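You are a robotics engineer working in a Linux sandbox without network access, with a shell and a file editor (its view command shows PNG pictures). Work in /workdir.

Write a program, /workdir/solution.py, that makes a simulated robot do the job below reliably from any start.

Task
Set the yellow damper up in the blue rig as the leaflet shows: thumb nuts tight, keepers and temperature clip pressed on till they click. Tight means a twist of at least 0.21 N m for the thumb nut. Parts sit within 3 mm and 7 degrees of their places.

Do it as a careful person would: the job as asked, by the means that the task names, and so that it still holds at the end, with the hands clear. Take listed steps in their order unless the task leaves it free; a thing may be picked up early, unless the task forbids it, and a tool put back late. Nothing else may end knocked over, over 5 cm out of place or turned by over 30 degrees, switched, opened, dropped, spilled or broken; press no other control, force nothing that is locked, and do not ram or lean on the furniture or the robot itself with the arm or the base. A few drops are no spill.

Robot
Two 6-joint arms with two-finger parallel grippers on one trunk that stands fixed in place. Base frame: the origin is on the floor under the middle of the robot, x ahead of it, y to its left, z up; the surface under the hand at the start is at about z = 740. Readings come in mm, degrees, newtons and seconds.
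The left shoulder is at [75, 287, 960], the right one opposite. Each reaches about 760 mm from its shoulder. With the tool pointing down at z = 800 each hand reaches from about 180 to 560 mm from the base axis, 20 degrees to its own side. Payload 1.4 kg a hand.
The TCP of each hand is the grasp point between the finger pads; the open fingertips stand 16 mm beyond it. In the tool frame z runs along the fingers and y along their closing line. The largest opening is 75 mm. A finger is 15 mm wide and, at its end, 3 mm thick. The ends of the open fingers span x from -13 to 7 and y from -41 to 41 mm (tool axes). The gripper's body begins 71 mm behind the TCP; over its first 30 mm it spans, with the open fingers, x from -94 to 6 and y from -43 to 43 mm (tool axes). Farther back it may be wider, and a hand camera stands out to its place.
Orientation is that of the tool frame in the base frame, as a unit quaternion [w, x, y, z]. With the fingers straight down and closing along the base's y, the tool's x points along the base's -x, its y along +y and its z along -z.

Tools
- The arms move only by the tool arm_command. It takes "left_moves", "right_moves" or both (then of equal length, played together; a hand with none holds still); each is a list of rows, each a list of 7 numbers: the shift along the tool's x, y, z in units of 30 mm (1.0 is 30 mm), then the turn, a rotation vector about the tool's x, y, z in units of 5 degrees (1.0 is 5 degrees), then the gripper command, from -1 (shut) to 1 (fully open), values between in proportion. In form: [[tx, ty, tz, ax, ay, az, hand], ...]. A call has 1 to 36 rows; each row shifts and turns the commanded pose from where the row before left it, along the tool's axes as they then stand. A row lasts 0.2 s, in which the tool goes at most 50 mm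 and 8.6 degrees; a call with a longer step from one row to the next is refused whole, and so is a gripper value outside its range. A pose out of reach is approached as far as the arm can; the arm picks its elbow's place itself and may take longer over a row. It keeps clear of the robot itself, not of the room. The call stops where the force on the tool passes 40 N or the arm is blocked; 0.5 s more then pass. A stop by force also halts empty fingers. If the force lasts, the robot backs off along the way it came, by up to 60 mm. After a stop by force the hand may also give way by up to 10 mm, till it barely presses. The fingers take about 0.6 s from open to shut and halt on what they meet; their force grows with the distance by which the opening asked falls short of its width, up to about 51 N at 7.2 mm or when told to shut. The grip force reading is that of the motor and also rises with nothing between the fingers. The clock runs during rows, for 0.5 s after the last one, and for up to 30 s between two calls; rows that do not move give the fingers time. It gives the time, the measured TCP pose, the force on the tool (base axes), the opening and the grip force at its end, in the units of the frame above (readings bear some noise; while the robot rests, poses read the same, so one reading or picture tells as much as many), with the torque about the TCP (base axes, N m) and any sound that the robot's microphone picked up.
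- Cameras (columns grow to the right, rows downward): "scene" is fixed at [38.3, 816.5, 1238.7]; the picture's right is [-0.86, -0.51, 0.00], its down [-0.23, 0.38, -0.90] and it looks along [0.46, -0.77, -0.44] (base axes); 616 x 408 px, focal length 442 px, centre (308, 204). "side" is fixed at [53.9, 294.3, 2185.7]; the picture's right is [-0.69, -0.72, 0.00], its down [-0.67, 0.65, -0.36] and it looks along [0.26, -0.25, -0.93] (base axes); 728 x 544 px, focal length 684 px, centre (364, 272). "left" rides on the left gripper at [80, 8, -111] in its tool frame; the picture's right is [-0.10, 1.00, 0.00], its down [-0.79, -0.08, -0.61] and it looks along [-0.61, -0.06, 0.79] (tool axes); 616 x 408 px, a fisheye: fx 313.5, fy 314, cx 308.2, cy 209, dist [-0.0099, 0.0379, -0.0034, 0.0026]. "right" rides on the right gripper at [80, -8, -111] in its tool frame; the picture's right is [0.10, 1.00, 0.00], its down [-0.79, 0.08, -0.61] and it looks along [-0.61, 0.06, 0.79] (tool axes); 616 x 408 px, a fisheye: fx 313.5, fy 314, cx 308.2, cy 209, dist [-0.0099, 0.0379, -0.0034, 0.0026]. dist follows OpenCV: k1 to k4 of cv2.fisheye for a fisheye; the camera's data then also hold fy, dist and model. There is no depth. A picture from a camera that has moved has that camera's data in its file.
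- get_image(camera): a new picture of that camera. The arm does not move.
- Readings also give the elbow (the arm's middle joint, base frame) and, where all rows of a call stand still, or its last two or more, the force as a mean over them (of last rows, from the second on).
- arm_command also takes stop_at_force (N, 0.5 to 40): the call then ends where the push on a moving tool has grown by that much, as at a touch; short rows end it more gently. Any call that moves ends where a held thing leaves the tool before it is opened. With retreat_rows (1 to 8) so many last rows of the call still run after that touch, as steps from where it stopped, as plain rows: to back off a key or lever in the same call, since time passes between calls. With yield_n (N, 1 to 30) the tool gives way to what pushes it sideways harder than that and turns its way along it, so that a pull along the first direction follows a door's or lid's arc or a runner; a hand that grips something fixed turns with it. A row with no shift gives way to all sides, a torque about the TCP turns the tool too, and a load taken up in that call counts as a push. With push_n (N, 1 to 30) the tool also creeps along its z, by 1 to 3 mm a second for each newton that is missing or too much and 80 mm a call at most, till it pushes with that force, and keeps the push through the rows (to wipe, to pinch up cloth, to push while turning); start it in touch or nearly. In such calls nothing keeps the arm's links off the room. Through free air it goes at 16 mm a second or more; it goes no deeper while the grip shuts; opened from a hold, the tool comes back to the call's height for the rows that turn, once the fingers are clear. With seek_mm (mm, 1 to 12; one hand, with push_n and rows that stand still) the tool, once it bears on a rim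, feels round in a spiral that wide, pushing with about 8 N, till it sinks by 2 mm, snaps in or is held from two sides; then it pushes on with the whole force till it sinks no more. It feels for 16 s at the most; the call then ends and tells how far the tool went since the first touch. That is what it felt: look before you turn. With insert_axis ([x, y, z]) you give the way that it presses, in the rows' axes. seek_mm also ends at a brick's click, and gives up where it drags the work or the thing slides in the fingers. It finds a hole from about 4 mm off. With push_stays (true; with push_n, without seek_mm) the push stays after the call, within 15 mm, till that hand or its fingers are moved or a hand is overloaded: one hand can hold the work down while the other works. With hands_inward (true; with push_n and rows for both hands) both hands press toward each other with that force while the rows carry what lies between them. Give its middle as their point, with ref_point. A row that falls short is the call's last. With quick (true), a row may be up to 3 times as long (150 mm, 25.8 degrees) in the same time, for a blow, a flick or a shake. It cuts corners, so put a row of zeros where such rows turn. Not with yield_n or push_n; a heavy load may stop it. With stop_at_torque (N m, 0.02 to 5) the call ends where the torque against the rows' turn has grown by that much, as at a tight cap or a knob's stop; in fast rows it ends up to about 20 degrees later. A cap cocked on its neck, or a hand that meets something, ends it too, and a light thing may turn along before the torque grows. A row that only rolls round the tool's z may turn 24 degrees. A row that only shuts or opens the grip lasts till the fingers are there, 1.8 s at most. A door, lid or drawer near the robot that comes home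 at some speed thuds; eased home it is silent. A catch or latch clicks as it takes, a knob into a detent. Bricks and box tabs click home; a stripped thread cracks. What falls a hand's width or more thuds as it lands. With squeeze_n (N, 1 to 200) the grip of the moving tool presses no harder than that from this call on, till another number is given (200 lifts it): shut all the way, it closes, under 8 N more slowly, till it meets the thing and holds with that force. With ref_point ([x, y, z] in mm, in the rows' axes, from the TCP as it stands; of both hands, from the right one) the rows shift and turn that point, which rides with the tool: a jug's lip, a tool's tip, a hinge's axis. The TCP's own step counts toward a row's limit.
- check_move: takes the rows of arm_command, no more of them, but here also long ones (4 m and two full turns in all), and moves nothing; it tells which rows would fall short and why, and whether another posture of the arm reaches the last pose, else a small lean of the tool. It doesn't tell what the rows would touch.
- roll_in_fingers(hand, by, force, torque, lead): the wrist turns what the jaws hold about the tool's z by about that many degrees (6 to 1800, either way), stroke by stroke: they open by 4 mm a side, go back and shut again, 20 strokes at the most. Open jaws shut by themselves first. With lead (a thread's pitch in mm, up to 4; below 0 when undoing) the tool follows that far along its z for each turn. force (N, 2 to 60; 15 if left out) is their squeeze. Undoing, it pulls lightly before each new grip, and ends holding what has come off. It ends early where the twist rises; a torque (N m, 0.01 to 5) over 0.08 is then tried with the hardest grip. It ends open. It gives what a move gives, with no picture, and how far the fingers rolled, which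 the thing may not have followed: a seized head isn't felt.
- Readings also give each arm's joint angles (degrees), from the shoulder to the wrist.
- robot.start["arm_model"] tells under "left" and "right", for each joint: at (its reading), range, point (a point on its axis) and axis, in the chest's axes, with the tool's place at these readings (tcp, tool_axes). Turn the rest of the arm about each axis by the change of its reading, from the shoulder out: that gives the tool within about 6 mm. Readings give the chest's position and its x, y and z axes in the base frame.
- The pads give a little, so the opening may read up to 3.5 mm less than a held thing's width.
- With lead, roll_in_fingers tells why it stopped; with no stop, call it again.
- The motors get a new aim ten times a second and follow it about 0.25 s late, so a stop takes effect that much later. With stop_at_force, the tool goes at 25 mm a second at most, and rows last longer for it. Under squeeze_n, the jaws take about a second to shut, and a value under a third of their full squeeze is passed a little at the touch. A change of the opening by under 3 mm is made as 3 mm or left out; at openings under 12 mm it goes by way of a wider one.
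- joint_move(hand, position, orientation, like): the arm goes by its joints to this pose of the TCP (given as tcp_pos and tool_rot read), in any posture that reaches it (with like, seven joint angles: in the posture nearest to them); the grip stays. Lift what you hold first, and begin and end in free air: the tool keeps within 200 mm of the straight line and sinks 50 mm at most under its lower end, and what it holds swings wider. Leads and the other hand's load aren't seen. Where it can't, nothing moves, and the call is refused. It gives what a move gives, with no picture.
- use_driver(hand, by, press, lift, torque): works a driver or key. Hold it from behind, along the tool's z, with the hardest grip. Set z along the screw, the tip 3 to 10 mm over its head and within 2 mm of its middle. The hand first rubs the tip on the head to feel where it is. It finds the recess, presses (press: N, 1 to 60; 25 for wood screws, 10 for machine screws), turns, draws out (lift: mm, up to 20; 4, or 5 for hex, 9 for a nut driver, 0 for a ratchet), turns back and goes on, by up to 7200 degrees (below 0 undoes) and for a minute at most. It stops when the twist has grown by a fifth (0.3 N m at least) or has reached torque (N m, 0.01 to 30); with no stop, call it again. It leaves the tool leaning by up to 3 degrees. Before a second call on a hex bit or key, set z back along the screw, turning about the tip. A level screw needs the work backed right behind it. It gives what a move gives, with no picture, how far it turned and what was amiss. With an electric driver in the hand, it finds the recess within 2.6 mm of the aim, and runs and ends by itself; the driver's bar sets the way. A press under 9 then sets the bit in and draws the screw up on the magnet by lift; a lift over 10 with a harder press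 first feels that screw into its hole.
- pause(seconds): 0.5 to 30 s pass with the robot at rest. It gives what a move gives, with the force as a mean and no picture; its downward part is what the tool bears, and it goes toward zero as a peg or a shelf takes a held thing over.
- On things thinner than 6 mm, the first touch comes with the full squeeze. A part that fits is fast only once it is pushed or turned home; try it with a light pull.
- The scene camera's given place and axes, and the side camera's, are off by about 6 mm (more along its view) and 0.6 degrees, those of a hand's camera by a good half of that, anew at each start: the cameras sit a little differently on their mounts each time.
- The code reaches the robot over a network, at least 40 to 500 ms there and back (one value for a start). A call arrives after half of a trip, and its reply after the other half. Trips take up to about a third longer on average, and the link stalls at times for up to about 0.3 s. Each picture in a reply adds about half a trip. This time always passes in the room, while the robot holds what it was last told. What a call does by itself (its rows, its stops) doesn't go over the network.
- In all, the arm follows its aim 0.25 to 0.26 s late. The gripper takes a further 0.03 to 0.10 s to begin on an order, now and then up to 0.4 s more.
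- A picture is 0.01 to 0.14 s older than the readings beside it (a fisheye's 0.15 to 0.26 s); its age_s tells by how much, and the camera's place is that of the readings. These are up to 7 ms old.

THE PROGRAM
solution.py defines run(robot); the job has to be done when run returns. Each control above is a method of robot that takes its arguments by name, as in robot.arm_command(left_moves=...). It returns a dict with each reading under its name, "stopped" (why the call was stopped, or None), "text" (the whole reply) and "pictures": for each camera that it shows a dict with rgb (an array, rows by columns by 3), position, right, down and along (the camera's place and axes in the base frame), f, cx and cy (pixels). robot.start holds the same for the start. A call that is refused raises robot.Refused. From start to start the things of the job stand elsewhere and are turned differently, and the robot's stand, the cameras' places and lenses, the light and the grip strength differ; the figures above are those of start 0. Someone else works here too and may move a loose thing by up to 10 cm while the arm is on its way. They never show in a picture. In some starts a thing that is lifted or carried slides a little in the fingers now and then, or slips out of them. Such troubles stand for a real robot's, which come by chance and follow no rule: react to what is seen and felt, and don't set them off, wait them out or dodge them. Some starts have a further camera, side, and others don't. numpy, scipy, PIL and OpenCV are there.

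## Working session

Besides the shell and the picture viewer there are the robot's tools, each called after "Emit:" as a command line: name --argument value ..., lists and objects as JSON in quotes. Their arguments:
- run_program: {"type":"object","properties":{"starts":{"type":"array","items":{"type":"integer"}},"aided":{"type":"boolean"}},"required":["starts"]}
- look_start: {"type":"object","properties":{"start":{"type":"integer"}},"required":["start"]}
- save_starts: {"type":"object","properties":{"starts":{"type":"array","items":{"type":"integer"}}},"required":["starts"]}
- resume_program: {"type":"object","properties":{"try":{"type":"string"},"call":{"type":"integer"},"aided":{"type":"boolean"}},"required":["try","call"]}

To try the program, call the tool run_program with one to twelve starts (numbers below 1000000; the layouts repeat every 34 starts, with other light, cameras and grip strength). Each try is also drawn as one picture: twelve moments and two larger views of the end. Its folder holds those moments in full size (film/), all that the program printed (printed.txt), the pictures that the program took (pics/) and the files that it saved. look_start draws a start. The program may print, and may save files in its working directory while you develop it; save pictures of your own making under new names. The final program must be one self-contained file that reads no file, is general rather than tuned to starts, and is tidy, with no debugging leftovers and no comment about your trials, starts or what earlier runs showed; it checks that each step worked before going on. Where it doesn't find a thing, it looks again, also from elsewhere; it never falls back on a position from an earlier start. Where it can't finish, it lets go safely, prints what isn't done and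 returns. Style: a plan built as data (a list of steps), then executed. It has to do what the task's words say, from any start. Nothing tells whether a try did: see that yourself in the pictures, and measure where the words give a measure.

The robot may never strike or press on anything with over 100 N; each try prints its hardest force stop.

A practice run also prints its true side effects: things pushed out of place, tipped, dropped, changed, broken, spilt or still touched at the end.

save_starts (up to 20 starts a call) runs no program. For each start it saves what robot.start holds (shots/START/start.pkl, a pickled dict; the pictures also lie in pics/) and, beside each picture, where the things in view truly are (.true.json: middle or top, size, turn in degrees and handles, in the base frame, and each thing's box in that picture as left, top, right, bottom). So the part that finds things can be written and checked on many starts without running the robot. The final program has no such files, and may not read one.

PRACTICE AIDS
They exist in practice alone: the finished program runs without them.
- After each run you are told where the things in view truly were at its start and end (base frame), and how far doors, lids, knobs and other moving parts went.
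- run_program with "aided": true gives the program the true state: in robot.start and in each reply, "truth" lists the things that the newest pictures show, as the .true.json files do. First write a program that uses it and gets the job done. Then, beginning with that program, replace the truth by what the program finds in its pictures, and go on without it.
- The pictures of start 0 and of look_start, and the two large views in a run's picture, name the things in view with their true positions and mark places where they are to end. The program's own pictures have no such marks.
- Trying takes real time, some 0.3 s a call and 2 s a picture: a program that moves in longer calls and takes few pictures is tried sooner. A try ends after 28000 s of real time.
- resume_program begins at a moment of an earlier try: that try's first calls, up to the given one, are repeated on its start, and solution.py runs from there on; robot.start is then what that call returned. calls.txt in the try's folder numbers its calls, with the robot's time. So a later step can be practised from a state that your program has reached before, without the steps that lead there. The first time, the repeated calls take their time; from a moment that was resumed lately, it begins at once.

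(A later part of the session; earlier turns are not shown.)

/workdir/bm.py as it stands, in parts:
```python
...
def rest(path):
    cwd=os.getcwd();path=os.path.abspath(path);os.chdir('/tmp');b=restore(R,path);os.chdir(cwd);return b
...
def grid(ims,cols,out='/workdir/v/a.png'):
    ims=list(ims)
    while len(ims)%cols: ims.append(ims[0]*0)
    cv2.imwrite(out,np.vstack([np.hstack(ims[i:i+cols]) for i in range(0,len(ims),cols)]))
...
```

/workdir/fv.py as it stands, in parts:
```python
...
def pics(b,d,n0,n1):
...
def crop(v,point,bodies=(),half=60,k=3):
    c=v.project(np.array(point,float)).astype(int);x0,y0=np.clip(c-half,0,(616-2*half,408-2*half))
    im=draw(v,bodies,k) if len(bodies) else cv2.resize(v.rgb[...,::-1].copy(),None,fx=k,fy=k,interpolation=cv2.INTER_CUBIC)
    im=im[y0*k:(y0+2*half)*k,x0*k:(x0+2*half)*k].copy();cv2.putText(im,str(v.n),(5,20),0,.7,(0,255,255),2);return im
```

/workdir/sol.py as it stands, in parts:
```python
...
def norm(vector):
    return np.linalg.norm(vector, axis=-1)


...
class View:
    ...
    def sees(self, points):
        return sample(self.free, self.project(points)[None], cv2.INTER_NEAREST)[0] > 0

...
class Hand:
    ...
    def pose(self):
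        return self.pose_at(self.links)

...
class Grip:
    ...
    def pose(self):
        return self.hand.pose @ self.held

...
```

Emit:
run_program --starts '[68,74,75,77,81,82,85,91,94,95,98,99]'

```text
start 68: the program ran to its end; ended at 2118 s after 1116 calls; force stops 0; side effects: none; picture: runs/046_start68/film.png
truly, at the start (base frame, mm): load cell middle [594.0, 312.0, 775.0], turned -65.0 degrees; crosshead block middle [373.0, -368.0, 775.0], turned 142.0 degrees; test damper middle [298.0, -68.0, 758.0], turned -89.0 degrees; eye spacer middle [378.0, 448.0, 746.0], turned 140.0 degrees; eye bush middle [646.0, 138.0, 753.0], turned 30.0 degrees; eye washer middle [413.0, 335.0, 760.0], turned -57.0 degrees; load weight middle [560.0, -331.0, 747.0], turned 106.0 degrees; eye spacer middle [398.0, -213.0, 746.0], turned -94.0 degrees; eye bush middle [413.0, -89.0, 753.0], turned -24.0 degrees; eye washer middle [446.0, 285.0, 760.0], turned -57.0 degrees; load weight middle [468.0, -519.0, 747.0], turned 161.0 degrees; stroke sensor middle [350.0, -67.0, 748.0], turned -88.0 degrees; load saddle middle [723.0, -280.0, 762.0], turned 171.0 degrees; thumb nut middle [474.0, 434.0, 748.0], turned 126.0 degrees; sensor keeper middle [339.0, 119.0, 747.0], turned -66.0 degrees; thumb nut middle [629.0, -270.0, 748.0], turned 53.0 degrees
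truly, at the end (base frame, mm): load cell middle [514.0, 156.0, 795.0], turned -92.0 degrees; crosshead block middle [514.0, -138.0, 795.0], turned -89.0 degrees; test damper middle [514.0, -1.0, 802.0], turned -90.0 degrees; eye spacer middle [513.0, 125.0, 786.0], turned 85.0 degrees; eye bush middle [514.0, 125.0, 806.0], turned -3.0 degrees; eye washer middle [514.0, 125.0, 821.0], turned -35.0 degrees; load weight middle [514.0, 5.0, 839.0], turned 111.0 degrees; eye spacer middle [514.0, -125.0, 786.0], turned -90.0 degrees; eye bush middle [514.0, -125.0, 806.0], turned -32.0 degrees; eye washer middle [514.0, -126.0, 821.0], turned -5.0 degrees; load weight middle [515.0, 5.0, 853.0], turned -144.0 degrees; stroke sensor middle [449.0, -31.0, 778.0], turned -90.0 degrees; load saddle middle [515.0, 5.0, 842.0], turned -90.0 degrees; thumb nut middle [514.0, 125.0, 831.0], turned -172.0 degrees; sensor keeper middle [449.0, 70.0, 790.0], turned -21.0 degrees; thumb nut middle [514.0, -125.0, 831.0], turned 153.0 degrees

start 74: the program ran to its end; ended at 2088 s after 1160 calls; force stops 0; side effects: none; picture: runs/046_start74/film.png
truly, at the start (base frame, mm): load cell middle [658.0, 495.0, 775.0], turned 91.0 degrees; crosshead block middle [494.0, -314.0, 775.0], turned 174.0 degrees; test damper middle [372.0, 131.0, 758.0], turned -95.0 degrees; eye spacer middle [342.0, 468.0, 746.0], turned 122.0 degrees; eye bush middle [431.0, 319.0, 753.0], turned -178.0 degrees; eye washer middle [566.0, 485.0, 760.0], turned -78.0 degrees; load weight middle [411.0, -190.0, 747.0], turned 78.0 degrees; eye spacer middle [426.0, -86.0, 746.0], turned 143.0 degrees; eye bush middle [400.0, -353.0, 753.0], turned -84.0 degrees; eye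 washer middle [579.0, 426.0, 760.0], turned -78.0 degrees; load weight middle [340.0, -111.0, 747.0], turned -102.0 degrees; stroke sensor middle [435.0, 104.0, 748.0], turned -85.0 degrees; load saddle middle [671.0, -154.0, 762.0], turned -36.0 degrees; thumb nut middle [302.0, 87.0, 748.0], turned 58.0 degrees; sensor keeper middle [567.0, 543.0, 747.0], turned -163.0 degrees; thumb nut middle [526.0, -209.0, 748.0], turned 79.0 degrees
truly, at the end (base frame, mm): load cell middle [564.0, 306.0, 795.0], turned -92.0 degrees; crosshead block middle [564.0, 13.0, 795.0], turned -89.0 degrees; test damper middle [564.0, 151.0, 802.0], turned -90.0 degrees; eye spacer middle [563.0, 275.0, 786.0], turned 61.0 degrees; eye bush middle [564.0, 275.0, 806.0], turned 146.0 degrees; eye washer middle [563.0, 275.0, 821.0], turned -64.0 degrees; load weight middle [564.0, 155.0, 853.0], turned 123.0 degrees; eye spacer middle [565.0, 25.0, 786.0], turned 159.0 degrees; eye bush middle [564.0, 26.0, 806.0], turned -1.0 degrees; eye washer middle [564.0, 25.0, 821.0], turned -121.0 degrees; load weight middle [564.0, 155.0, 839.0], turned -57.0 degrees; stroke sensor middle [499.0, 120.0, 778.0], turned -90.0 degrees; load saddle middle [564.0, 155.0, 842.0], turned -90.0 degrees; thumb nut middle [563.0, 275.0, 831.0], turned -129.0 degrees; sensor keeper middle [499.0, 220.0, 790.0], turned 81.0 degrees; thumb nut middle [564.0, 25.0, 831.0], turned -167.0 degrees
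temperature clip on the green band: it has slid too far in the fingers
temperature clip on the green band: it has slid too far in the fingers

start 75: the program ran to its end; ended at 2002 s after 1000 calls; force stops 0; side effects: none; picture: runs/046_start75/film.png
truly, at the start (base frame, mm): load cell middle [263.0, 429.0, 775.0], turned 10.0 degrees; crosshead block middle [301.0, -230.0, 775.0], turned 15.0 degrees; test damper middle [263.0, 76.0, 758.0], turned -91.0 degrees; eye spacer middle [268.0, 269.0, 746.0], turned 179.0 degrees; eye bush middle [533.0, 387.0, 753.0], turned -2.0 degrees; eye washer middle [472.0, 461.0, 760.0], turned -93.0 degrees; load weight middle [476.0, -254.0, 747.0], turned 84.0 degrees; eye spacer middle [204.0, 192.0, 746.0], turned 18.0 degrees; eye bush middle [330.0, -61.0, 753.0], turned 157.0 degrees; eye washer middle [469.0, 401.0, 760.0], turned -93.0 degrees; load weight middle [406.0, -343.0, 747.0], turned 131.0 degrees; stroke sensor middle [346.0, 142.0, 748.0], turned -90.0 degrees; load saddle middle [568.0, -305.0, 762.0], turned 19.0 degrees; thumb nut middle [562.0, 272.0, 748.0], turned -151.0 degrees; sensor keeper middle [683.0, 378.0, 747.0], turned -79.0 degrees; thumb nut middle [270.0, -151.0, 748.0], turned 25.0 degrees
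truly, at the end (base frame, mm): load cell middle [464.0, 256.0, 795.0], turned -92.0 degrees; crosshead block middle [464.0, -38.0, 795.0], turned -89.0 degrees; test damper middle [463.0, 100.0, 802.0], turned -90.0 degrees; eye spacer middle [464.0, 224.0, 786.0], turned -131.0 degrees; eye bush middle [463.0, 225.0, 806.0], turned -32.0 degrees; eye washer middle [463.0, 225.0, 821.0], turned 154.0 degrees; load weight middle [465.0, 105.0, 839.0], turned 123.0 degrees; eye spacer middle [464.0, -25.0, 786.0], turned -132.0 degrees; eye bush middle [464.0, -25.0, 806.0], turned 119.0 degrees; eye washer middle [464.0, -25.0, 821.0], turned -127.0 degrees; load weight middle [465.0, 106.0, 853.0], turned -148.0 degrees; stroke sensor middle [399.0, 70.0, 778.0], turned -90.0 degrees; load saddle middle [465.0, 105.0, 842.0], turned 90.0 degrees; thumb nut middle [464.0, 225.0, 831.0], turned -48.0 degrees; sensor keeper middle [399.0, 170.0, 790.0], turned -31.0 degrees; thumb nut middle [464.0, -25.0, 831.0], turned 76.0 degrees
sensor on its studs: stopped in row 7 (right hand): the held thing left the tool; the commanded pose is now the measured one
sensor on its studs: no hand could take it

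start 77: the program ran to its end; ended at 1802 s after 939 calls; force stops 0; side effects: none; picture: runs/046_start77/film.png
truly, at the start (base frame, mm): load cell middle [544.0, 409.0, 775.0], turned 47.0 degrees; crosshead block middle [583.0, -273.0, 775.0], turned 167.0 degrees; test damper middle [250.0, -24.0, 758.0], turned -90.0 degrees; eye spacer middle [552.0, 309.0, 746.0], turned -138.0 degrees; eye bush middle [358.0, 282.0, 753.0], turned -169.0 degrees; eye washer middle [377.0, 405.0, 760.0], turned -70.0 degrees; load weight middle [313.0, -199.0, 747.0], turned 5.0 degrees; eye spacer middle [273.0, -295.0, 746.0], turned -57.0 degrees; eye bush middle [226.0, -397.0, 753.0], turned -144.0 degrees; eye washer middle [398.0, 348.0, 760.0], turned -70.0 degrees; load weight middle [507.0, -359.0, 747.0], turned 158.0 degrees; stroke sensor middle [329.0, -19.0, 748.0], turned -78.0 degrees; load saddle middle [397.0, -303.0, 762.0], turned -22.0 degrees; thumb nut middle [333.0, 476.0, 748.0], turned 130.0 degrees; sensor keeper middle [274.0, 358.0, 747.0], turned 128.0 degrees; thumb nut middle [233.0, -232.0, 748.0], turned -13.0 degrees
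truly, at the end (base frame, mm): load cell middle [465.0, 206.0, 795.0], turned -91.0 degrees; crosshead block middle [465.0, -88.0, 795.0], turned -90.0 degrees; test damper middle [465.0, 49.0, 802.0], turned -90.0 degrees; eye spacer middle [464.0, 174.0, 786.0], turned -152.0 degrees; eye bush middle [464.0, 174.0, 806.0], turned 143.0 degrees; eye washer middle [464.0, 175.0, 821.0], turned 148.0 degrees; load weight middle [466.0, 56.0, 839.0], turned 45.0 degrees; eye spacer middle [465.0, -75.0, 786.0], turned -103.0 degrees; eye bush middle [465.0, -76.0, 806.0], turned 178.0 degrees; eye washer middle [465.0, -75.0, 821.0], turned 8.0 degrees; load weight middle [465.0, 55.0, 853.0], turned -147.0 degrees; stroke sensor middle [399.0, 19.0, 778.0], turned -90.0 degrees; load saddle middle [465.0, 55.0, 842.0], turned 90.0 degrees; thumb nut middle [464.0, 175.0, 831.0], turned 161.0 degrees; sensor keeper middle [399.0, 120.0, 790.0], turned 62.0 degrees; thumb nut middle [465.0, -75.0, 831.0], turned 165.0 degrees

start 81: the program ran to its end; ended at 4517 s after 2188 calls; force stops 3, the hardest at 51 N; side effects: none; picture: runs/046_start81/film.png
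truly, at the start (base frame, mm): load cell middle [629.0, 101.0, 775.0], turned -98.0 degrees; crosshead block middle [629.0, -368.0, 775.0], turned -89.0 degrees; test damper middle [318.0, 74.0, 758.0], turned -88.0 degrees; eye spacer middle [440.0, 505.0, 746.0], turned -35.0 degrees; eye bush middle [327.0, 279.0, 753.0], turned 106.0 degrees; eye washer middle [420.0, 369.0, 760.0], turned -115.0 degrees; load weight middle [321.0, -156.0, 747.0], turned 10.0 degrees; eye spacer middle [630.0, -154.0, 746.0], turned -24.0 degrees; eye bush middle [649.0, -98.0, 753.0], turned 33.0 degrees; eye washer middle [395.0, 315.0, 760.0], turned -115.0 degrees; load weight middle [345.0, -422.0, 747.0], turned 33.0 degrees; stroke sensor middle [378.0, 37.0, 748.0], turned -93.0 degrees; load saddle middle [395.0, -242.0, 762.0], turned 16.0 degrees; thumb nut middle [618.0, 325.0, 748.0], turned -166.0 degrees; sensor keeper middle [703.0, 382.0, 747.0], turned -118.0 degrees; thumb nut middle [615.0, -445.0, 748.0], turned -148.0 degrees
truly, at the end (base frame, mm): load cell middle [515.0, 206.0, 795.0], turned -91.0 degrees; crosshead block middle [515.0, -88.0, 795.0], turned -89.0 degrees; test damper middle [514.0, 49.0, 802.0], turned -90.0 degrees; eye spacer middle [514.0, 175.0, 786.0], turned -64.0 degrees; eye bush middle [514.0, 175.0, 806.0], turned 88.0 degrees; eye washer middle [514.0, 175.0, 821.0], turned -31.0 degrees; load weight middle [515.0, 56.0, 839.0], turned 34.0 degrees; eye spacer middle [515.0, -75.0, 786.0], turned -40.0 degrees; eye bush middle [515.0, -75.0, 806.0], turned 133.0 degrees; eye washer middle [371.0, -114.0, 741.0], turned 175.0 degrees; load weight middle [515.0, 56.0, 853.0], turned 105.0 degrees; stroke sensor middle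 [449.0, 20.0, 778.0], turned -90.0 degrees; load saddle middle [515.0, 55.0, 842.0], turned 90.0 degrees; thumb nut middle [514.0, 175.0, 831.0], turned -80.0 degrees; sensor keeper middle [449.0, 120.0, 790.0], turned -92.0 degrees; thumb nut middle [515.0, -75.0, 828.0], turned 68.0 degrees
bush in the eye on the crosshead pin: it doesn't sit in its place
thumb nut tight on the crosshead pin: stopped in row 19 (right hand): the held thing left the tool; the commanded pose is now the measured one
thumb nut tight on the crosshead pin: it had to be tipped over
thumb nut tight on the crosshead pin: it slipped out of the fingers
thumb nut tight on the crosshead pin: stopped in row 2 (right hand): the force on the tool passed its limit at 43 N (the readings are from after the stop); the commanded pose is now the measured one
thumb nut tight on the crosshead pin: it doesn't get tight
thumb nut tight on the crosshead pin: it wouldn't go on
thumb nut tight on the crosshead pin: it slipped out of the fingers
thumb nut tight on the crosshead pin: it slipped out of the fingers
thumb nut tight on the crosshead pin: it is nowhere to be seen
thumb nut tight on the crosshead pin: it is nowhere to be seen
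FAILED 10
temperature clip on the green band: stopped in row 36 (left hand): the held thing left the tool; the commanded pose is now the measured one
second weight on the saddle: stopped in row 9 (right hand): the held thing left the tool; the commanded pose is now the measured one

start 82: the program ran to its end; ended at 2029 s after 1071 calls; force stops 0; side effects: none; picture: runs/046_start82/film.png
truly, at the start (base frame, mm): load cell middle [605.0, 341.0, 775.0], turned 123.0 degrees; crosshead block middle [369.0, -278.0, 775.0], turned -174.0 degrees; test damper middle [329.0, -11.0, 758.0], turned 88.0 degrees; eye spacer middle [448.0, 519.0, 746.0], turned 21.0 degrees; eye bush middle [321.0, 448.0, 753.0], turned 62.0 degrees; eye washer middle [441.0, 407.0, 760.0], turned -71.0 degrees; load weight middle [533.0, -290.0, 747.0], turned -15.0 degrees; eye spacer middle [262.0, -51.0, 746.0], turned -18.0 degrees; eye bush middle [402.0, -211.0, 753.0], turned -27.0 degrees; eye washer middle [461.0, 351.0, 760.0], turned -71.0 degrees; load weight middle [319.0, -421.0, 747.0], turned 69.0 degrees; stroke sensor middle [396.0, 75.0, 748.0], turned 79.0 degrees; load saddle middle [718.0, -234.0, 762.0], turned -117.0 degrees; thumb nut middle [397.0, 253.0, 748.0], turned 47.0 degrees; sensor keeper middle [265.0, 147.0, 747.0], turned -137.0 degrees; thumb nut middle [662.0, -362.0, 748.0], turned 118.0 degrees
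truly, at the end (base frame, mm): load cell middle [515.0, 206.0, 795.0], turned -92.0 degrees; crosshead block middle [514.0, -88.0, 795.0], turned -89.0 degrees; test damper middle [513.0, 50.0, 802.0], turned -90.0 degrees; eye spacer middle [513.0, 175.0, 786.0], turned -25.0 degrees; eye bush middle [513.0, 175.0, 806.0], turned -104.0 degrees; eye washer middle [514.0, 175.0, 821.0], turned -169.0 degrees; load weight middle [515.0, 55.0, 839.0], turned 0.0 degrees; eye spacer middle [514.0, -75.0, 786.0], turned 88.0 degrees; eye bush middle [514.0, -75.0, 806.0], turned -89.0 degrees; eye washer middle [514.0, -75.0, 821.0], turned -53.0 degrees; load weight middle [516.0, 55.0, 853.0], turned 176.0 degrees; stroke sensor middle [449.0, 20.0, 778.0], turned -90.0 degrees; load saddle middle [515.0, 55.0, 842.0], turned -90.0 degrees; thumb nut middle [514.0, 175.0, 831.0], turned 157.0 degrees; sensor keeper middle [449.0, 120.0, 790.0], turned -76.0 degrees; thumb nut middle [514.0, -75.0, 831.0], turned -65.0 degrees
spacer on the crosshead pin: stopped in row 7 (right hand): the held thing left the tool; the commanded pose is now the measured one

start 85: the program ran to its end; ended at 2272 s after 1195 calls; force stops 0; side effects: none; picture: runs/046_start85/film.png
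truly, at the start (base frame, mm): load cell middle [637.0, 316.0, 775.0], turned -113.0 degrees; crosshead block middle [484.0, -261.0, 775.0], turned -38.0 degrees; test damper middle [242.0, 266.0, 758.0], turned 85.0 degrees; eye spacer middle [363.0, 391.0, 746.0], turned -34.0 degrees; eye bush middle [421.0, 470.0, 753.0], turned -72.0 degrees; eye washer middle [533.0, 432.0, 760.0], turned -101.0 degrees; load weight middle [287.0, -392.0, 747.0], turned -29.0 degrees; eye spacer middle [227.0, -117.0, 746.0], turned -111.0 degrees; eye bush middle [200.0, -234.0, 753.0], turned 92.0 degrees; eye washer middle [522.0, 373.0, 760.0], turned -101.0 degrees; load weight middle [560.0, -92.0, 747.0], turned 78.0 degrees; stroke sensor middle [344.0, -32.0, 748.0], turned -78.0 degrees; load saddle middle [305.0, -237.0, 762.0], turned 91.0 degrees; thumb nut middle [326.0, 114.0, 748.0], turned 179.0 degrees; sensor keeper middle [331.0, 294.0, 747.0], turned 18.0 degrees; thumb nut middle [222.0, -316.0, 748.0], turned 126.0 degrees
truly, at the end (base frame, mm): load cell middle [465.0, 256.0, 795.0], turned -90.0 degrees; crosshead block middle [465.0, -37.0, 795.0], turned -90.0 degrees; test damper middle [464.0, 100.0, 802.0], turned -90.0 degrees; eye spacer middle [465.0, 224.0, 786.0], turned -83.0 degrees; eye bush middle [465.0, 225.0, 806.0], turned 176.0 degrees; eye washer middle [465.0, 224.0, 821.0], turned -51.0 degrees; load weight middle [465.0, 105.0, 853.0], turned 96.0 degrees; eye spacer middle [465.0, -25.0, 786.0], turned 158.0 degrees; eye bush middle [464.0, -25.0, 806.0], turned -122.0 degrees; eye washer middle [465.0, -25.0, 821.0], turned 138.0 degrees; load weight middle [466.0, 105.0, 839.0], turned 74.0 degrees; stroke sensor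 middle [399.0, 70.0, 778.0], turned -90.0 degrees; load saddle middle [465.0, 105.0, 842.0], turned 90.0 degrees; thumb nut middle [465.0, 225.0, 831.0], turned -29.0 degrees; sensor keeper middle [399.0, 170.0, 790.0], turned 65.0 degrees; thumb nut middle [465.0, -25.0, 831.0], turned -20.0 degrees

start 91: the program ran to its end; ended at 1944 s after 1029 calls; force stops 0; side effects: none; picture: runs/046_start91/film.png
truly, at the start (base frame, mm): load cell middle [566.0, 425.0, 775.0], turned 23.0 degrees; crosshead block middle [465.0, -221.0, 775.0], turned 129.0 degrees; test damper middle [252.0, 130.0, 758.0], turned -90.0 degrees; eye spacer middle [591.0, 211.0, 746.0], turned 159.0 degrees; eye bush middle [333.0, 597.0, 753.0], turned 22.0 degrees; eye washer middle [399.0, 484.0, 760.0], turned -56.0 degrees; load weight middle [270.0, -293.0, 747.0], turned 69.0 degrees; eye spacer middle [284.0, -44.0, 746.0], turned 96.0 degrees; eye bush middle [577.0, -244.0, 753.0], turned 65.0 degrees; eye washer middle [433.0, 434.0, 760.0], turned -56.0 degrees; load weight middle [356.0, -170.0, 747.0], turned -27.0 degrees; stroke sensor middle [335.0, 98.0, 748.0], turned -97.0 degrees; load saddle middle [580.0, -110.0, 762.0], turned 89.0 degrees; thumb nut middle [343.0, 272.0, 748.0], turned -85.0 degrees; sensor keeper middle [324.0, 518.0, 747.0], turned -59.0 degrees; thumb nut middle [584.0, -62.0, 748.0], turned 20.0 degrees
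truly, at the end (base frame, mm): load cell middle [465.0, 306.0, 795.0], turned -91.0 degrees; crosshead block middle [464.0, 12.0, 795.0], turned -89.0 degrees; test damper middle [464.0, 149.0, 802.0], turned -90.0 degrees; eye spacer middle [464.0, 275.0, 786.0], turned 165.0 degrees; eye bush middle [464.0, 275.0, 806.0], turned -63.0 degrees; eye washer middle [464.0, 275.0, 821.0], turned -163.0 degrees; load weight middle [466.0, 155.0, 853.0], turned 104.0 degrees; eye spacer middle [464.0, 25.0, 786.0], turned 148.0 degrees; eye bush middle [464.0, 25.0, 806.0], turned 111.0 degrees; eye washer middle [464.0, 25.0, 821.0], turned -48.0 degrees; load weight middle [466.0, 156.0, 839.0], turned 14.0 degrees; stroke sensor middle [399.0, 120.0, 778.0], turned -90.0 degrees; load saddle middle [465.0, 155.0, 842.0], turned 90.0 degrees; thumb nut middle [464.0, 275.0, 831.0], turned 71.0 degrees; sensor keeper middle [399.0, 220.0, 790.0], turned -115.0 degrees; thumb nut middle [464.0, 25.0, 831.0], turned 138.0 degrees

start 94: the program ran to its end; ended at 1939 s after 1012 calls; force stops 0; side effects: none; picture: runs/046_start94/film.png
truly, at the start (base frame, mm): load cell middle [273.0, 423.0, 775.0], turned -14.0 degrees; crosshead block middle [385.0, -183.0, 775.0], turned -26.0 degrees; test damper middle [267.0, 126.0, 758.0], turned -89.0 degrees; eye spacer middle [256.0, 585.0, 746.0], turned 172.0 degrees; eye bush middle [560.0, 116.0, 753.0], turned 59.0 degrees; eye washer middle [498.0, 493.0, 760.0], turned -111.0 degrees; load weight middle [274.0, -208.0, 747.0], turned 152.0 degrees; eye spacer middle [377.0, -254.0, 746.0], turned 90.0 degrees; eye bush middle [570.0, -113.0, 753.0], turned -101.0 degrees; eye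 washer middle [476.0, 438.0, 760.0], turned -111.0 degrees; load weight middle [449.0, -283.0, 747.0], turned 107.0 degrees; stroke sensor middle [340.0, 156.0, 748.0], turned -86.0 degrees; load saddle middle [238.0, -305.0, 762.0], turned -124.0 degrees; thumb nut middle [405.0, 481.0, 748.0], turned 158.0 degrees; sensor keeper middle [254.0, 328.0, 747.0], turned 146.0 degrees; thumb nut middle [307.0, -61.0, 748.0], turned -31.0 degrees
truly, at the end (base frame, mm): load cell middle [465.0, 306.0, 795.0], turned -91.0 degrees; crosshead block middle [465.0, 12.0, 795.0], turned -91.0 degrees; test damper middle [464.0, 149.0, 802.0], turned -90.0 degrees; eye spacer middle [464.0, 275.0, 786.0], turned 98.0 degrees; eye bush middle [464.0, 275.0, 806.0], turned 13.0 degrees; eye washer middle [464.0, 275.0, 821.0], turned -93.0 degrees; load weight middle [465.0, 155.0, 839.0], turned -123.0 degrees; eye spacer middle [465.0, 25.0, 786.0], turned 109.0 degrees; eye bush middle [465.0, 25.0, 806.0], turned -84.0 degrees; eye washer middle [466.0, 24.0, 821.0], turned 95.0 degrees; load weight middle [465.0, 156.0, 853.0], turned 150.0 degrees; stroke sensor middle [400.0, 120.0, 778.0], turned -90.0 degrees; load saddle middle [465.0, 155.0, 842.0], turned -91.0 degrees; thumb nut middle [464.0, 275.0, 831.0], turned -102.0 degrees; sensor keeper middle [399.0, 220.0, 790.0], turned 115.0 degrees; thumb nut middle [465.0, 25.0, 831.0], turned 126.0 degrees
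second weight on the saddle: stopped in row 6 (right hand): the held thing left the tool; the commanded pose is now the measured one

start 95: the program ran to its end; ended at 2319 s after 1233 calls; force stops 0; side effects: none; picture: runs/046_start95/film.png
truly, at the start (base frame, mm): load cell middle [610.0, 401.0, 775.0], turned -112.0 degrees; crosshead block middle [503.0, -235.0, 775.0], turned 89.0 degrees; test damper middle [265.0, 98.0, 758.0], turned -85.0 degrees; eye spacer middle [592.0, 301.0, 746.0], turned -148.0 degrees; eye bush middle [282.0, 396.0, 753.0], turned 102.0 degrees; eye washer middle [395.0, 471.0, 760.0], turned -110.0 degrees; load weight middle [341.0, -400.0, 747.0], turned 61.0 degrees; eye spacer middle [581.0, -179.0, 746.0], turned -130.0 degrees; eye bush middle [585.0, -42.0, 753.0], turned -53.0 degrees; eye washer middle [374.0, 415.0, 760.0], turned -110.0 degrees; load weight middle [312.0, -95.0, 747.0], turned -164.0 degrees; stroke sensor middle [333.0, 66.0, 748.0], turned -98.0 degrees; load saddle middle [482.0, -385.0, 762.0], turned -127.0 degrees; thumb nut middle [298.0, 482.0, 748.0], turned -7.0 degrees; sensor keeper middle [327.0, 320.0, 747.0], turned -139.0 degrees; thumb nut middle [263.0, -177.0, 748.0], turned -69.0 degrees
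truly, at the end (base frame, mm): load cell middle [465.0, 256.0, 795.0], turned -91.0 degrees; crosshead block middle [465.0, -37.0, 795.0], turned -90.0 degrees; test damper middle [465.0, 99.0, 802.0], turned -90.0 degrees; eye spacer middle [464.0, 225.0, 786.0], turned -163.0 degrees; eye bush middle [464.0, 225.0, 806.0], turned -48.0 degrees; eye washer middle [464.0, 225.0, 821.0], turned -53.0 degrees; load weight middle [466.0, 104.0, 853.0], turned 70.0 degrees; eye spacer middle [465.0, -25.0, 786.0], turned -116.0 degrees; eye bush middle [465.0, -25.0, 806.0], turned -66.0 degrees; eye washer middle [465.0, -25.0, 821.0], turned 23.0 degrees; load weight middle [466.0, 104.0, 839.0], turned -129.0 degrees; stroke sensor middle [399.0, 70.0, 778.0], turned -90.0 degrees; load saddle middle [466.0, 104.0, 842.0], turned -90.0 degrees; thumb nut middle [464.0, 225.0, 831.0], turned -13.0 degrees; sensor keeper middle [399.0, 170.0, 790.0], turned 172.0 degrees; thumb nut middle [465.0, -25.0, 831.0], turned 156.0 degrees
thumb nut tight on the load cell pin: stopped in row 1 (left hand): the held thing left the tool; the commanded pose is now the measured one
sensor on its studs: stopped in row 6 (right hand): the held thing left the tool; the commanded pose is now the measured one
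temperature clip on the green band: something is in the hand's way
second weight on the saddle: stopped in row 6 (right hand): the held thing left the tool; the commanded pose is now the measured one

start 98: the program ran to its end; ended at 2153 s after 1156 calls; force stops 0; side effects: none; picture: runs/046_start98/film.png
truly, at the start (base frame, mm): load cell middle [438.0, 557.0, 775.0], turned -4.0 degrees; crosshead block middle [719.0, -159.0, 775.0], turned 123.0 degrees; test damper middle [272.0, 210.0, 758.0], turned -91.0 degrees; eye spacer middle [205.0, 120.0, 746.0], turned -37.0 degrees; eye bush middle [351.0, 592.0, 753.0], turned -80.0 degrees; eye washer middle [357.0, 485.0, 760.0], turned -74.0 degrees; load weight middle [421.0, -226.0, 747.0], turned 180.0 degrees; eye spacer middle [542.0, 12.0, 746.0], turned -12.0 degrees; eye bush middle [406.0, -299.0, 753.0], turned 86.0 degrees; eye washer middle [373.0, 427.0, 760.0], turned -74.0 degrees; load weight middle [304.0, -294.0, 747.0], turned 77.0 degrees; stroke sensor middle [321.0, 108.0, 748.0], turned -88.0 degrees; load saddle middle [264.0, -71.0, 762.0], turned 59.0 degrees; thumb nut middle [338.0, 286.0, 748.0], turned 28.0 degrees; sensor keeper middle [468.0, 401.0, 747.0], turned 70.0 degrees; thumb nut middle [680.0, -280.0, 748.0], turned -136.0 degrees
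truly, at the end (base frame, mm): load cell middle [465.0, 306.0, 795.0], turned -91.0 degrees; crosshead block middle [465.0, 12.0, 795.0], turned -91.0 degrees; test damper middle [465.0, 149.0, 802.0], turned -90.0 degrees; eye spacer middle [464.0, 275.0, 786.0], turned 65.0 degrees; eye bush middle [464.0, 275.0, 806.0], turned 148.0 degrees; eye washer middle [464.0, 275.0, 821.0], turned -104.0 degrees; load weight middle [466.0, 156.0, 839.0], turned 164.0 degrees; eye spacer middle [465.0, 25.0, 786.0], turned -30.0 degrees; eye bush middle [466.0, 24.0, 806.0], turned 113.0 degrees; eye washer middle [465.0, 25.0, 821.0], turned 138.0 degrees; load weight middle [466.0, 155.0, 853.0], turned 168.0 degrees; stroke sensor middle [399.0, 119.0, 778.0], turned -90.0 degrees; load saddle middle [466.0, 155.0, 842.0], turned 90.0 degrees; thumb nut middle [464.0, 275.0, 831.0], turned 180.0 degrees; sensor keeper middle [399.0, 220.0, 790.0], turned 29.0 degrees; thumb nut middle [465.0, 25.0, 831.0], turned -33.0 degrees
keeper on the left stud: it isn't where it was

start 99: the program ran to its end; ended at 1940 s after 1109 calls; force stops 1, the hardest at 48 N; side effects: none; picture: runs/046_start99/film.png
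truly, at the start (base frame, mm): load cell middle [586.0, 130.0, 775.0], turned -80.0 degrees; crosshead block middle [524.0, -294.0, 775.0], turned 133.0 degrees; test damper middle [251.0, 121.0, 758.0], turned -90.0 degrees; eye spacer middle [251.0, 461.0, 746.0], turned 156.0 degrees; eye bush middle [446.0, 586.0, 753.0], turned 67.0 degrees; eye washer middle [321.0, 478.0, 760.0], turned -86.0 degrees; load weight middle [234.0, -216.0, 747.0], turned 4.0 degrees; eye spacer middle [322.0, -266.0, 746.0], turned -133.0 degrees; eye bush middle [610.0, 23.0, 753.0], turned -61.0 degrees; eye washer middle [325.0, 418.0, 760.0], turned -86.0 degrees; load weight middle [348.0, -179.0, 747.0], turned -22.0 degrees; stroke sensor middle [316.0, 119.0, 748.0], turned -89.0 degrees; load saddle middle [553.0, -177.0, 762.0], turned -40.0 degrees; thumb nut middle [199.0, 116.0, 748.0], turned 165.0 degrees; sensor keeper middle [231.0, 512.0, 747.0], turned -135.0 degrees; thumb nut middle [380.0, -251.0, 748.0], turned -121.0 degrees
truly, at the end (base frame, mm): load cell middle [464.0, 306.0, 795.0], turned -92.0 degrees; crosshead block middle [465.0, 13.0, 795.0], turned -90.0 degrees; test damper middle [464.0, 150.0, 802.0], turned -89.0 degrees; eye spacer middle [463.0, 275.0, 786.0], turned 87.0 degrees; eye bush middle [464.0, 275.0, 806.0], turned -33.0 degrees; eye washer middle [463.0, 275.0, 821.0], turned -173.0 degrees; load weight middle [465.0, 156.0, 853.0], turned 108.0 degrees; eye spacer middle [465.0, 25.0, 786.0], turned -143.0 degrees; eye bush middle [465.0, 25.0, 806.0], turned -91.0 degrees; eye washer middle [465.0, 25.0, 821.0], turned 105.0 degrees; load weight middle [465.0, 155.0, 839.0], turned 25.0 degrees; stroke sensor middle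 [399.0, 120.0, 778.0], turned -90.0 degrees; load saddle middle [465.0, 155.0, 842.0], turned -90.0 degrees; thumb nut middle [464.0, 275.0, 831.0], turned 155.0 degrees; sensor keeper middle [399.0, 220.0, 790.0], turned -141.0 degrees; thumb nut middle [465.0, 25.0, 831.0], turned -9.0 degrees
load cell on its pad: it isn't where it was
```

```bash
cd /workdir; cp solution.py sol_046.py; grep -n "== thumb nut tight on the cross" runs/046_start81/log.txt | head -1; awk '/== thumb nut tight on the cross/{f=1} f' runs/046_start81/log.txt | grep -v "\] rig \|\] base \|candidate" | cut -c1-190 | head -120
```

```text
250:[655 1327] == thumb nut tight on the crosshead pin right 5.40 30 True 120.00 pitch 30.00 at [ 0.   0.  11.5] [ 100.37 -473.35    0.  ]
[655 1327] == thumb nut tight on the crosshead pin right 5.40 30 True 120.00 pitch 30.00 at [ 0.   0.  11.5] [ 100.37 -473.35    0.  ]
[661 1344] pick look step [ 0.04  0.1   0.14 -0.   -0.    0.  ] sup 0.46 n 157 0.00
[671 1361] shut 28.80 30 [-0.42 -0.2   0.29  0.22  0.16 -0.07]
[674 1368] SETBACK stopped in row 19 (right hand): the held thing left the tool; the commanded pose is now the measured one
[706 1421] closer [  74.24 -251.74    5.55] 180.00 3
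[706 1421] made out [(array([  74.41, -252.33,    5.55]), 180, np.float64(0.51)), (array([  74.88, -252.52,    4.33]), 3, np.float64(0.49))]
[706 1421] again thumb nut [(array([  74.41, -252.33,    5.55]), 180)] []
[706 1421] == thumb nut tight on the crosshead pin right 129.45 30 False 15.00 pitch 20.00 at [0.  0.  3.5] [  74.41 -252.33   15.5 ]
[710 1446] pick look step [-0.13  0.33 -0.17  0.   -0.    0.  ] sup 0.58 n 27 0.78
[716 1460] pick look step [-0.17  0.28 -0.15  0.    0.    0.  ] sup 0.53 n 105 0.00
[728 1480] shut 29.20 30 [-0.73  0.01 -0.39  0.11 -0.29 -0.  ]
[733 1491] held step [-0.43  1.96 -0.01  0.07  0.02  0.02] sup 0.63 n 84
[734 1494] over [ 0.76  2.25  4.49  0.36 -0.    0.11] [-0.33 -0.42 -1.  ]
[738 1500] SETBACK it had to be tipped over
[766 1544] closer [-136.58 -155.79    5.55] 180.00 3
[766 1544] made out [(array([-136.48, -156.23,    5.55]), 180, np.float64(0.51)), (array([-136.67, -155.99,    5.64]), 5, np.float64(0.54))]
[766 1544] again thumb nut [(array([-136.67, -155.99,    5.64]), 5)] []
[766 1544] == thumb nut tight on the crosshead pin right 5.62 30 True 105.00 pitch 9.77 at [-0.   0.  14.5] [-136.5  -156.89   -4.26]
[770 1557] pick look step [ 1.22  0.23 -0.12 -0.    0.   -0.  ] sup 0.49 n 157 0.00
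[776 1568] shut 28.80 30 [-0.25  0.49 -0.22 -0.05 -0.28 -0.08]
[781 1575] held step [-0.06  0.03 -0.    0.23 -0.04  0.  ] sup 0.56 n 102
[784 1579] held step [ 0.02  0.06 -0.01  0.34 -0.08  0.  ] sup 0.55 n 102
[785 1580] over [ 0.78  0.03  4.23  0.15 -0.02 -0.14] [-0.22 -0.11 -1.  ]
[786 1582] dipped 7.82 [-0.9  -0.57  0.18 -0.41  1.03 -0.11] [-6.9 -3.2 -1.5]
[788 1586] pushed sideways [-0.17  1.73  0.72 -1.39  0.23 -0.68]
[794 1600] stroke 105.03 None 105.03 [ 0.05 -0.04  0.05] [ 0.66  0.03 -0.8 ] 
[799 1614] stroke 104.77 None 209.80 [ 0.05 -0.02  0.08] [-0.23  0.44 -0.97] 
[804 1629] stroke 104.80 None 314.59 [ 0.01 -0.05  0.07] [ 0.09  0.91 -0.22] 
[809 1643] stroke 104.92 None 419.51 [0.06 0.   0.03] [-0.53  0.39 -0.49] 
[814 1657] stroke 104.70 None 524.21 [ 0.08 -0.06  0.09] [-0.57  0.42  0.3 ] 
[819 1672] stroke 104.75 None 628.96 [0.1  0.01 0.03] [-0.01  1.08  1.83] 
[824 1686] stroke 104.73 None 733.69 [0.05 0.   0.06] [-0.26  0.77  2.15] 
[829 1700] stroke 104.30 None 837.99 [-0.02 -0.04  0.07] [-2.41  2.57  4.93] 
[834 1714] stroke 104.79 None 942.78 [ 0.07 -0.03  0.04] [0.27 0.27 2.46] 
[838 1722] SETBACK it slipped out of the fingers
[849 1740] after step [ 0.02 -1.25 -3.59  0.17  0.02 -0.  ] sup 0.59 n 307 [0.59, 0.38, 0.41, 0.41]
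[849 1740] after step [ 0.02 -1.25 -3.59  0.17  0.02 -0.  ] sup 0.59 n 307 [0.59, 0.38, 0.41, 0.41]
[849 1740] there 0.59 0.38 0.37
[849 1740] again thumb nut [(array([  -0.58, -103.95,   89.36]), 0)] []
[849 1740] == thumb nut tight on the crosshead pin right 5.42 30 True 120.00 pitch 20.05 at [ 0.   0.  14.5] [  -0.58 -103.92   79.41]
[853 1748] pick look step [-0.54  0.19 -0.09  0.    0.    0.  ] sup 0.59 n 157 0.14
[863 1766] shut 28.40 30 [ 0.17 -0.45 -0.37  0.34  0.2  -0.12]
[865 1770] pushed sideways [-0.36  1.47  0.85 -1.91 -0.05 -0.47]
[871 1784] stroke 103.10 stopped in row 32 (right hand): the force on the tool passed its limit at 51 N (the readings are from after the stop); the commanded pose is now the measured one 103
[877 1800] stroke 104.67 stopped in row 32 (right hand): the force on the tool passed its limit at 40 N (the readings are from after the stop); the commanded pose is now the measured one 207
[883 1816] stroke 105.57 None 313.34 [ 0.23 -0.79 -0.02] [ 5.08  6.35 -5.89] 
[888 1832] stroke 107.13 None 420.47 [ 0.03 -0.4   0.01] [ 5.2   6.95 -5.22] 
[893 1847] stroke 106.15 None 526.62 [ 0.23 -0.93 -0.05] [ 5.19  6.68 -6.7 ] 
[894 1848] SETBACK stopped in row 2 (right hand): the force on the tool passed its limit at 43 N (the readings are from after the stop); the commanded pose is now the measured one
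[901 1862] held step [ 1.42  1.58  2.86 -1.63  1.35  0.  ] sup 0.56 n 101
[903 1866] over [1.01 1.18 3.04 0.12 0.03 0.16] [-0.47 -0.27 -1.  ]
[907 1872] == thumb nut tight on the crosshead pin right 4.05 30 True 120.00 pitch 20.00 at [ 0.   0.  11.5] [-141.06 -140.01    0.  ]
[911 1878] pick look step [-0.24 -1.15 -0.82  0.    0.   -0.  ] sup 0.48 n 157 0.00
[919 1892] shut 28.80 30 [-1.37 -1.4   0.62  0.14  0.22 -0.1 ]
[924 1900] held step [ 0.17 -0.09  0.09  0.07  0.01 -0.01] sup 0.50 n 99
[927 1903] held step [ 0.17 -0.01  0.11  0.09  0.02 -0.01] sup 0.52 n 99
[928 1905] over [ 0.74  0.5   4.17 -0.12 -0.07  0.06] [-0.22 -0.1  -1.  ]
[930 1908] dipped 0.87 [-0.77  0.13  7.13  0.06  0.46  0.01] [-4.1 -1.6  5. ]
[932 1912] pushed sideways [-0.53 11.59  2.02  0.2  -0.2  -0.01]
[936 1916] held step [ 0.02  0.    0.12 -0.51  0.5   0.01] sup 0.41 n 99
[942 1931] over [ 0.85  0.82  3.52  0.32  0.29 -0.29] [-0.22 -0.1  -1.  ]
[944 1934] dipped 0.77 [-0.26  0.31  7.23  0.11  0.77 -0.29] [-3.1  0.1  3.6]
[946 1938] pushed sideways [ 0.33  2.07  0.64 -1.33 -0.17 -0.84]
[952 1953] stroke 119.70 None 119.70 [ 0.06 -0.02  0.03] [-0.54  2.08 -2.13] 
[957 1968] stroke 119.64 None 239.34 [0.05 0.   0.05] [-1.43  2.18 -2.82] 
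[962 1984] stroke 119.74 None 359.08 [ 0.07 -0.02  0.06] [-0.91  1.76 -2.85] 
[967 1999] stroke 119.73 None 478.80 [0.04 0.02 0.02] [-0.91  1.64 -3.19] 
[972 2015] stroke 119.86 None 598.66 [0.07 0.01 0.05] [-0.44  1.15 -3.47] 
[977 2030] stroke 119.97 None 718.64 [ 0.08 -0.02  0.02] [ 0.31  0.66 -3.99] 
[982 2046] stroke 119.87 None 838.50 [ 0.05 -0.03  0.06] [-0.09  1.15 -3.34] 
[987 2061] stroke 119.89 None 958.40 [ 0.08 -0.03  0.03] [-0.2   1.05 -3.59] 
[992 2077] stroke 119.84 None 1078.23 [ 0.07 -0.01  0.03] [ 0.04  0.91 -3.9 ] 
[997 2093] stroke 119.81 None 1198.04 [0.04 0.02 0.01] [ 0.6   0.91 -3.62] 
[1002 2108] stroke 119.94 None 1317.99 [ 0.08 -0.01  0.03] [ 0.79  0.35 -4.  ] 
[1007 2124] stroke 120.04 None 1438.02 [ 0.05 -0.02  0.02] [ 1.03  0.65 -3.52] 
[1012 2139] stroke 119.95 None 1557.97 [ 0.07 -0.05  0.04] [ 0.8   0.87 -3.65] 
[1017 2155] stroke 119.92 None 1677.89 [ 0.08 -0.01  0.08] [ 0.65  0.81 -3.75] 
[1022 2171] stroke 119.73 None 1797.63 [ 0.03 -0.02  0.04] [ 0.68  0.93 -3.54] 
[1027 2187] stroke 119.76 None 1917.39 [0.03 0.01 0.04] [ 1.25  0.37 -4.07] 
[1032 2203] stroke 119.71 None 2037.10 [0.   0.   0.03] [ 1.09  0.47 -2.84] 
[1037 2218] stroke 119.87 None 2156.97 [0.08 0.   0.08] [ 0.62  0.64 -3.17] 
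[1042 2234] stroke 119.78 None 2276.75 [0.03 0.03 0.06] [ 0.88  0.57 -3.05] 
[1047 2250] stroke 119.62 None 2396.37 [ 0.08 -0.02  0.06] [ 0.59  0.73 -3.92] 
[1052 2266] stroke 119.78 None 2516.15 [0.09 0.   0.  ] [ 0.41  0.8  -3.7 ] 
[1057 2282] stroke 120.15 None 2636.30 [ 0.03 -0.02 -0.02] [ 0.93  0.81 -3.56] 
[1057 2282] SETBACK it doesn't get tight
[1069 2301] after step [-0.91 -0.77 -4.28  0.16 -0.01  0.  ] sup 0.52 n 234 [0.52, 0.41, 0.36, 0.37]
[1069 2301] after step [-0.91 -0.77 -4.28  0.16 -0.01  0.  ] sup 0.52 n 234 [0.52, 0.41, 0.36, 0.37]
[1069 2301] there 0.52 0.35 0.53
[1069 2301] again thumb nut [(array([   0.05, -103.54,   88.67]), 0)] []
[1069 2301] == thumb nut tight on the crosshead pin right 22.29 30 False 15.00 pitch -0.16 at [ 0.   0.  14.5] [   0.05 -103.51   78.72]
[1073 2310] pick look step [ 0.85  0.77  0.1  -0.    0.    0.  ] sup 0.60 n 154 0.13
[1086 2332] shut 29.00 30 [ 0.38 -0.15 -0.5   0.43 -0.2   0.06]
[1091 2342] held step [-0.01  0.02 -0.18  0.   -0.04  0.  ] sup 0.42 n 103
[1093 2346] over [1.42 1.72 4.14 0.19 0.03 0.2 ] [-0.5 -0.3 -1. ]
[1097 2352] == thumb nut tight on the crosshead pin right 4.26 30 True 120.00 pitch 20.00 at [ 0.   0.  11.5] [-140.91 -140.23    0.  ]
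[1101 2359] pick look step [-0.18 -3.3  -0.57 -0.    0.   -0.  ] sup 0.48 n 157 0.00
[1107 2370] shut 28.80 30 [-0.22  0.5   0.25  0.37 -0.41  0.14]
[1112 2377] held step [ 0.1  -0.48 -0.34  0.28  0.02  0.  ] sup 0.53 n 98
[1115 2380] held step [ 0.12 -0.44 -0.34  0.23  0.03  0.  ] sup 0.51 n 98
[1118 2385] over [ 1.09  0.49  4.33  0.04  0.09 -0.47] [-0.22 -0.1  -1.  ]
[1120 2388] dipped 0.42 [-0.26 -0.06  7.58 -0.14  0.55 -0.66] [-4.  -1.9  4.3]
[1122 2392] pushed sideways [ 1.25 10.41  7.39 -0.06 -0.62 -0.1 ]
[1126 2396] held step [-0.26 -0.4  -0.37 -0.17  0.17  0.  ] sup 0.42 n 99
[1131 2409] over [0.66 0.69 3.7  0.06 0.   1.69] [-0.21 -0.1  -1.  ]
[1133 2412] dipped 0.93 [-0.18 -0.09  7.07 -0.15  0.49  1.65] [-2.9 -0.5  3.2]
[1135 2416] pushed sideways [-1.09 11.45  2.45  0.13 -0.29 -0.18]
[1139 2420] held step [-0.51 -0.26 -0.42 -0.62  0.49  0.01] sup 0.39 n 99
[1141 2428] over [ 1.49  0.61  5.32  0.19 -0.23 -0.42] [-0.22 -0.1  -1.  ]
[1143 2431] dipped 1.11 [ 0.42  0.15  6.89 -0.12  0.68 -0.44] [-3.7 -1.   1.9]
[1145 2435] pushed sideways [-1.23 10.76  0.76 -0.16 -0.16  0.14]
[1149 2439] held step [-0.38 -0.56 -1.01 -3.13  3.09  0.03] sup 0.52 n 100
[1154 2452] over [ 1.05  0.43  3.52  0.08  0.48 -2.5 ] [-0.21 -0.1  -1.  ]
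[1156 2455] dipped 1.94 [ 0.55  0.22  6.06 -0.13  1.14 -2.88] [-6.8 -0.9  2.1]
[1158 2459] pushed sideways [-4.9  10.53  1.84 -0.1   0.36 -0.09]
[1162 2463] held step [-2.75 -1.8   0.68 -3.77  3.9   0.2 ] sup 0.52 n 98
[1163 2469] over [ 1.06  0.12  5.21 -0.43 -0.16 -0.07] [-0.22 -0.1  -1.  ]
[1165 2473] dipped 0.18 [-0.07 -0.4   7.82 -0.34  1.03  0.11] [-5.9 -2.   3.1]
[1167 2477] pushed sideways [-0.17 10.89  2.47  0.25 -0.22  0.12]
[1171 2481] held step [ 0.33 -0.06  0.13 -0.93  0.97  0.06] sup 0.47 n 98
```

```bash
cd /workdir; cat > t_f.py <<'E'
from fv import *
ims=[];d='046_start81';b=rest('runs/%s/c10.pkl'%d)
for n0,n1,P in ((690,716,(74,-252,8)),(750,772,(-136,-156,8))):
    V=pics(b,d,n0,n1);P=np.array(P)
    V=[v for v in V if v.sees(P[None])[0]];V.sort(key=lambda v:norm(v.pose[:3,3]-P))
    print(d,P,[(v.n,round(norm(v.pose[:3,3]-P))) for v in V[:4]])
    ims+=[crop(v,P,(),50,3) for v in (V*2)[:4]]
grid(ims,4)
E
python t_f.py
```

```text
046_start81 [  74 -252    8] [(704, 159), (696, 159), (700, 160), (708, 168)]
046_start81 [-136 -156    8] [(760, 159), (764, 160), (756, 160), (768, 170)]
```

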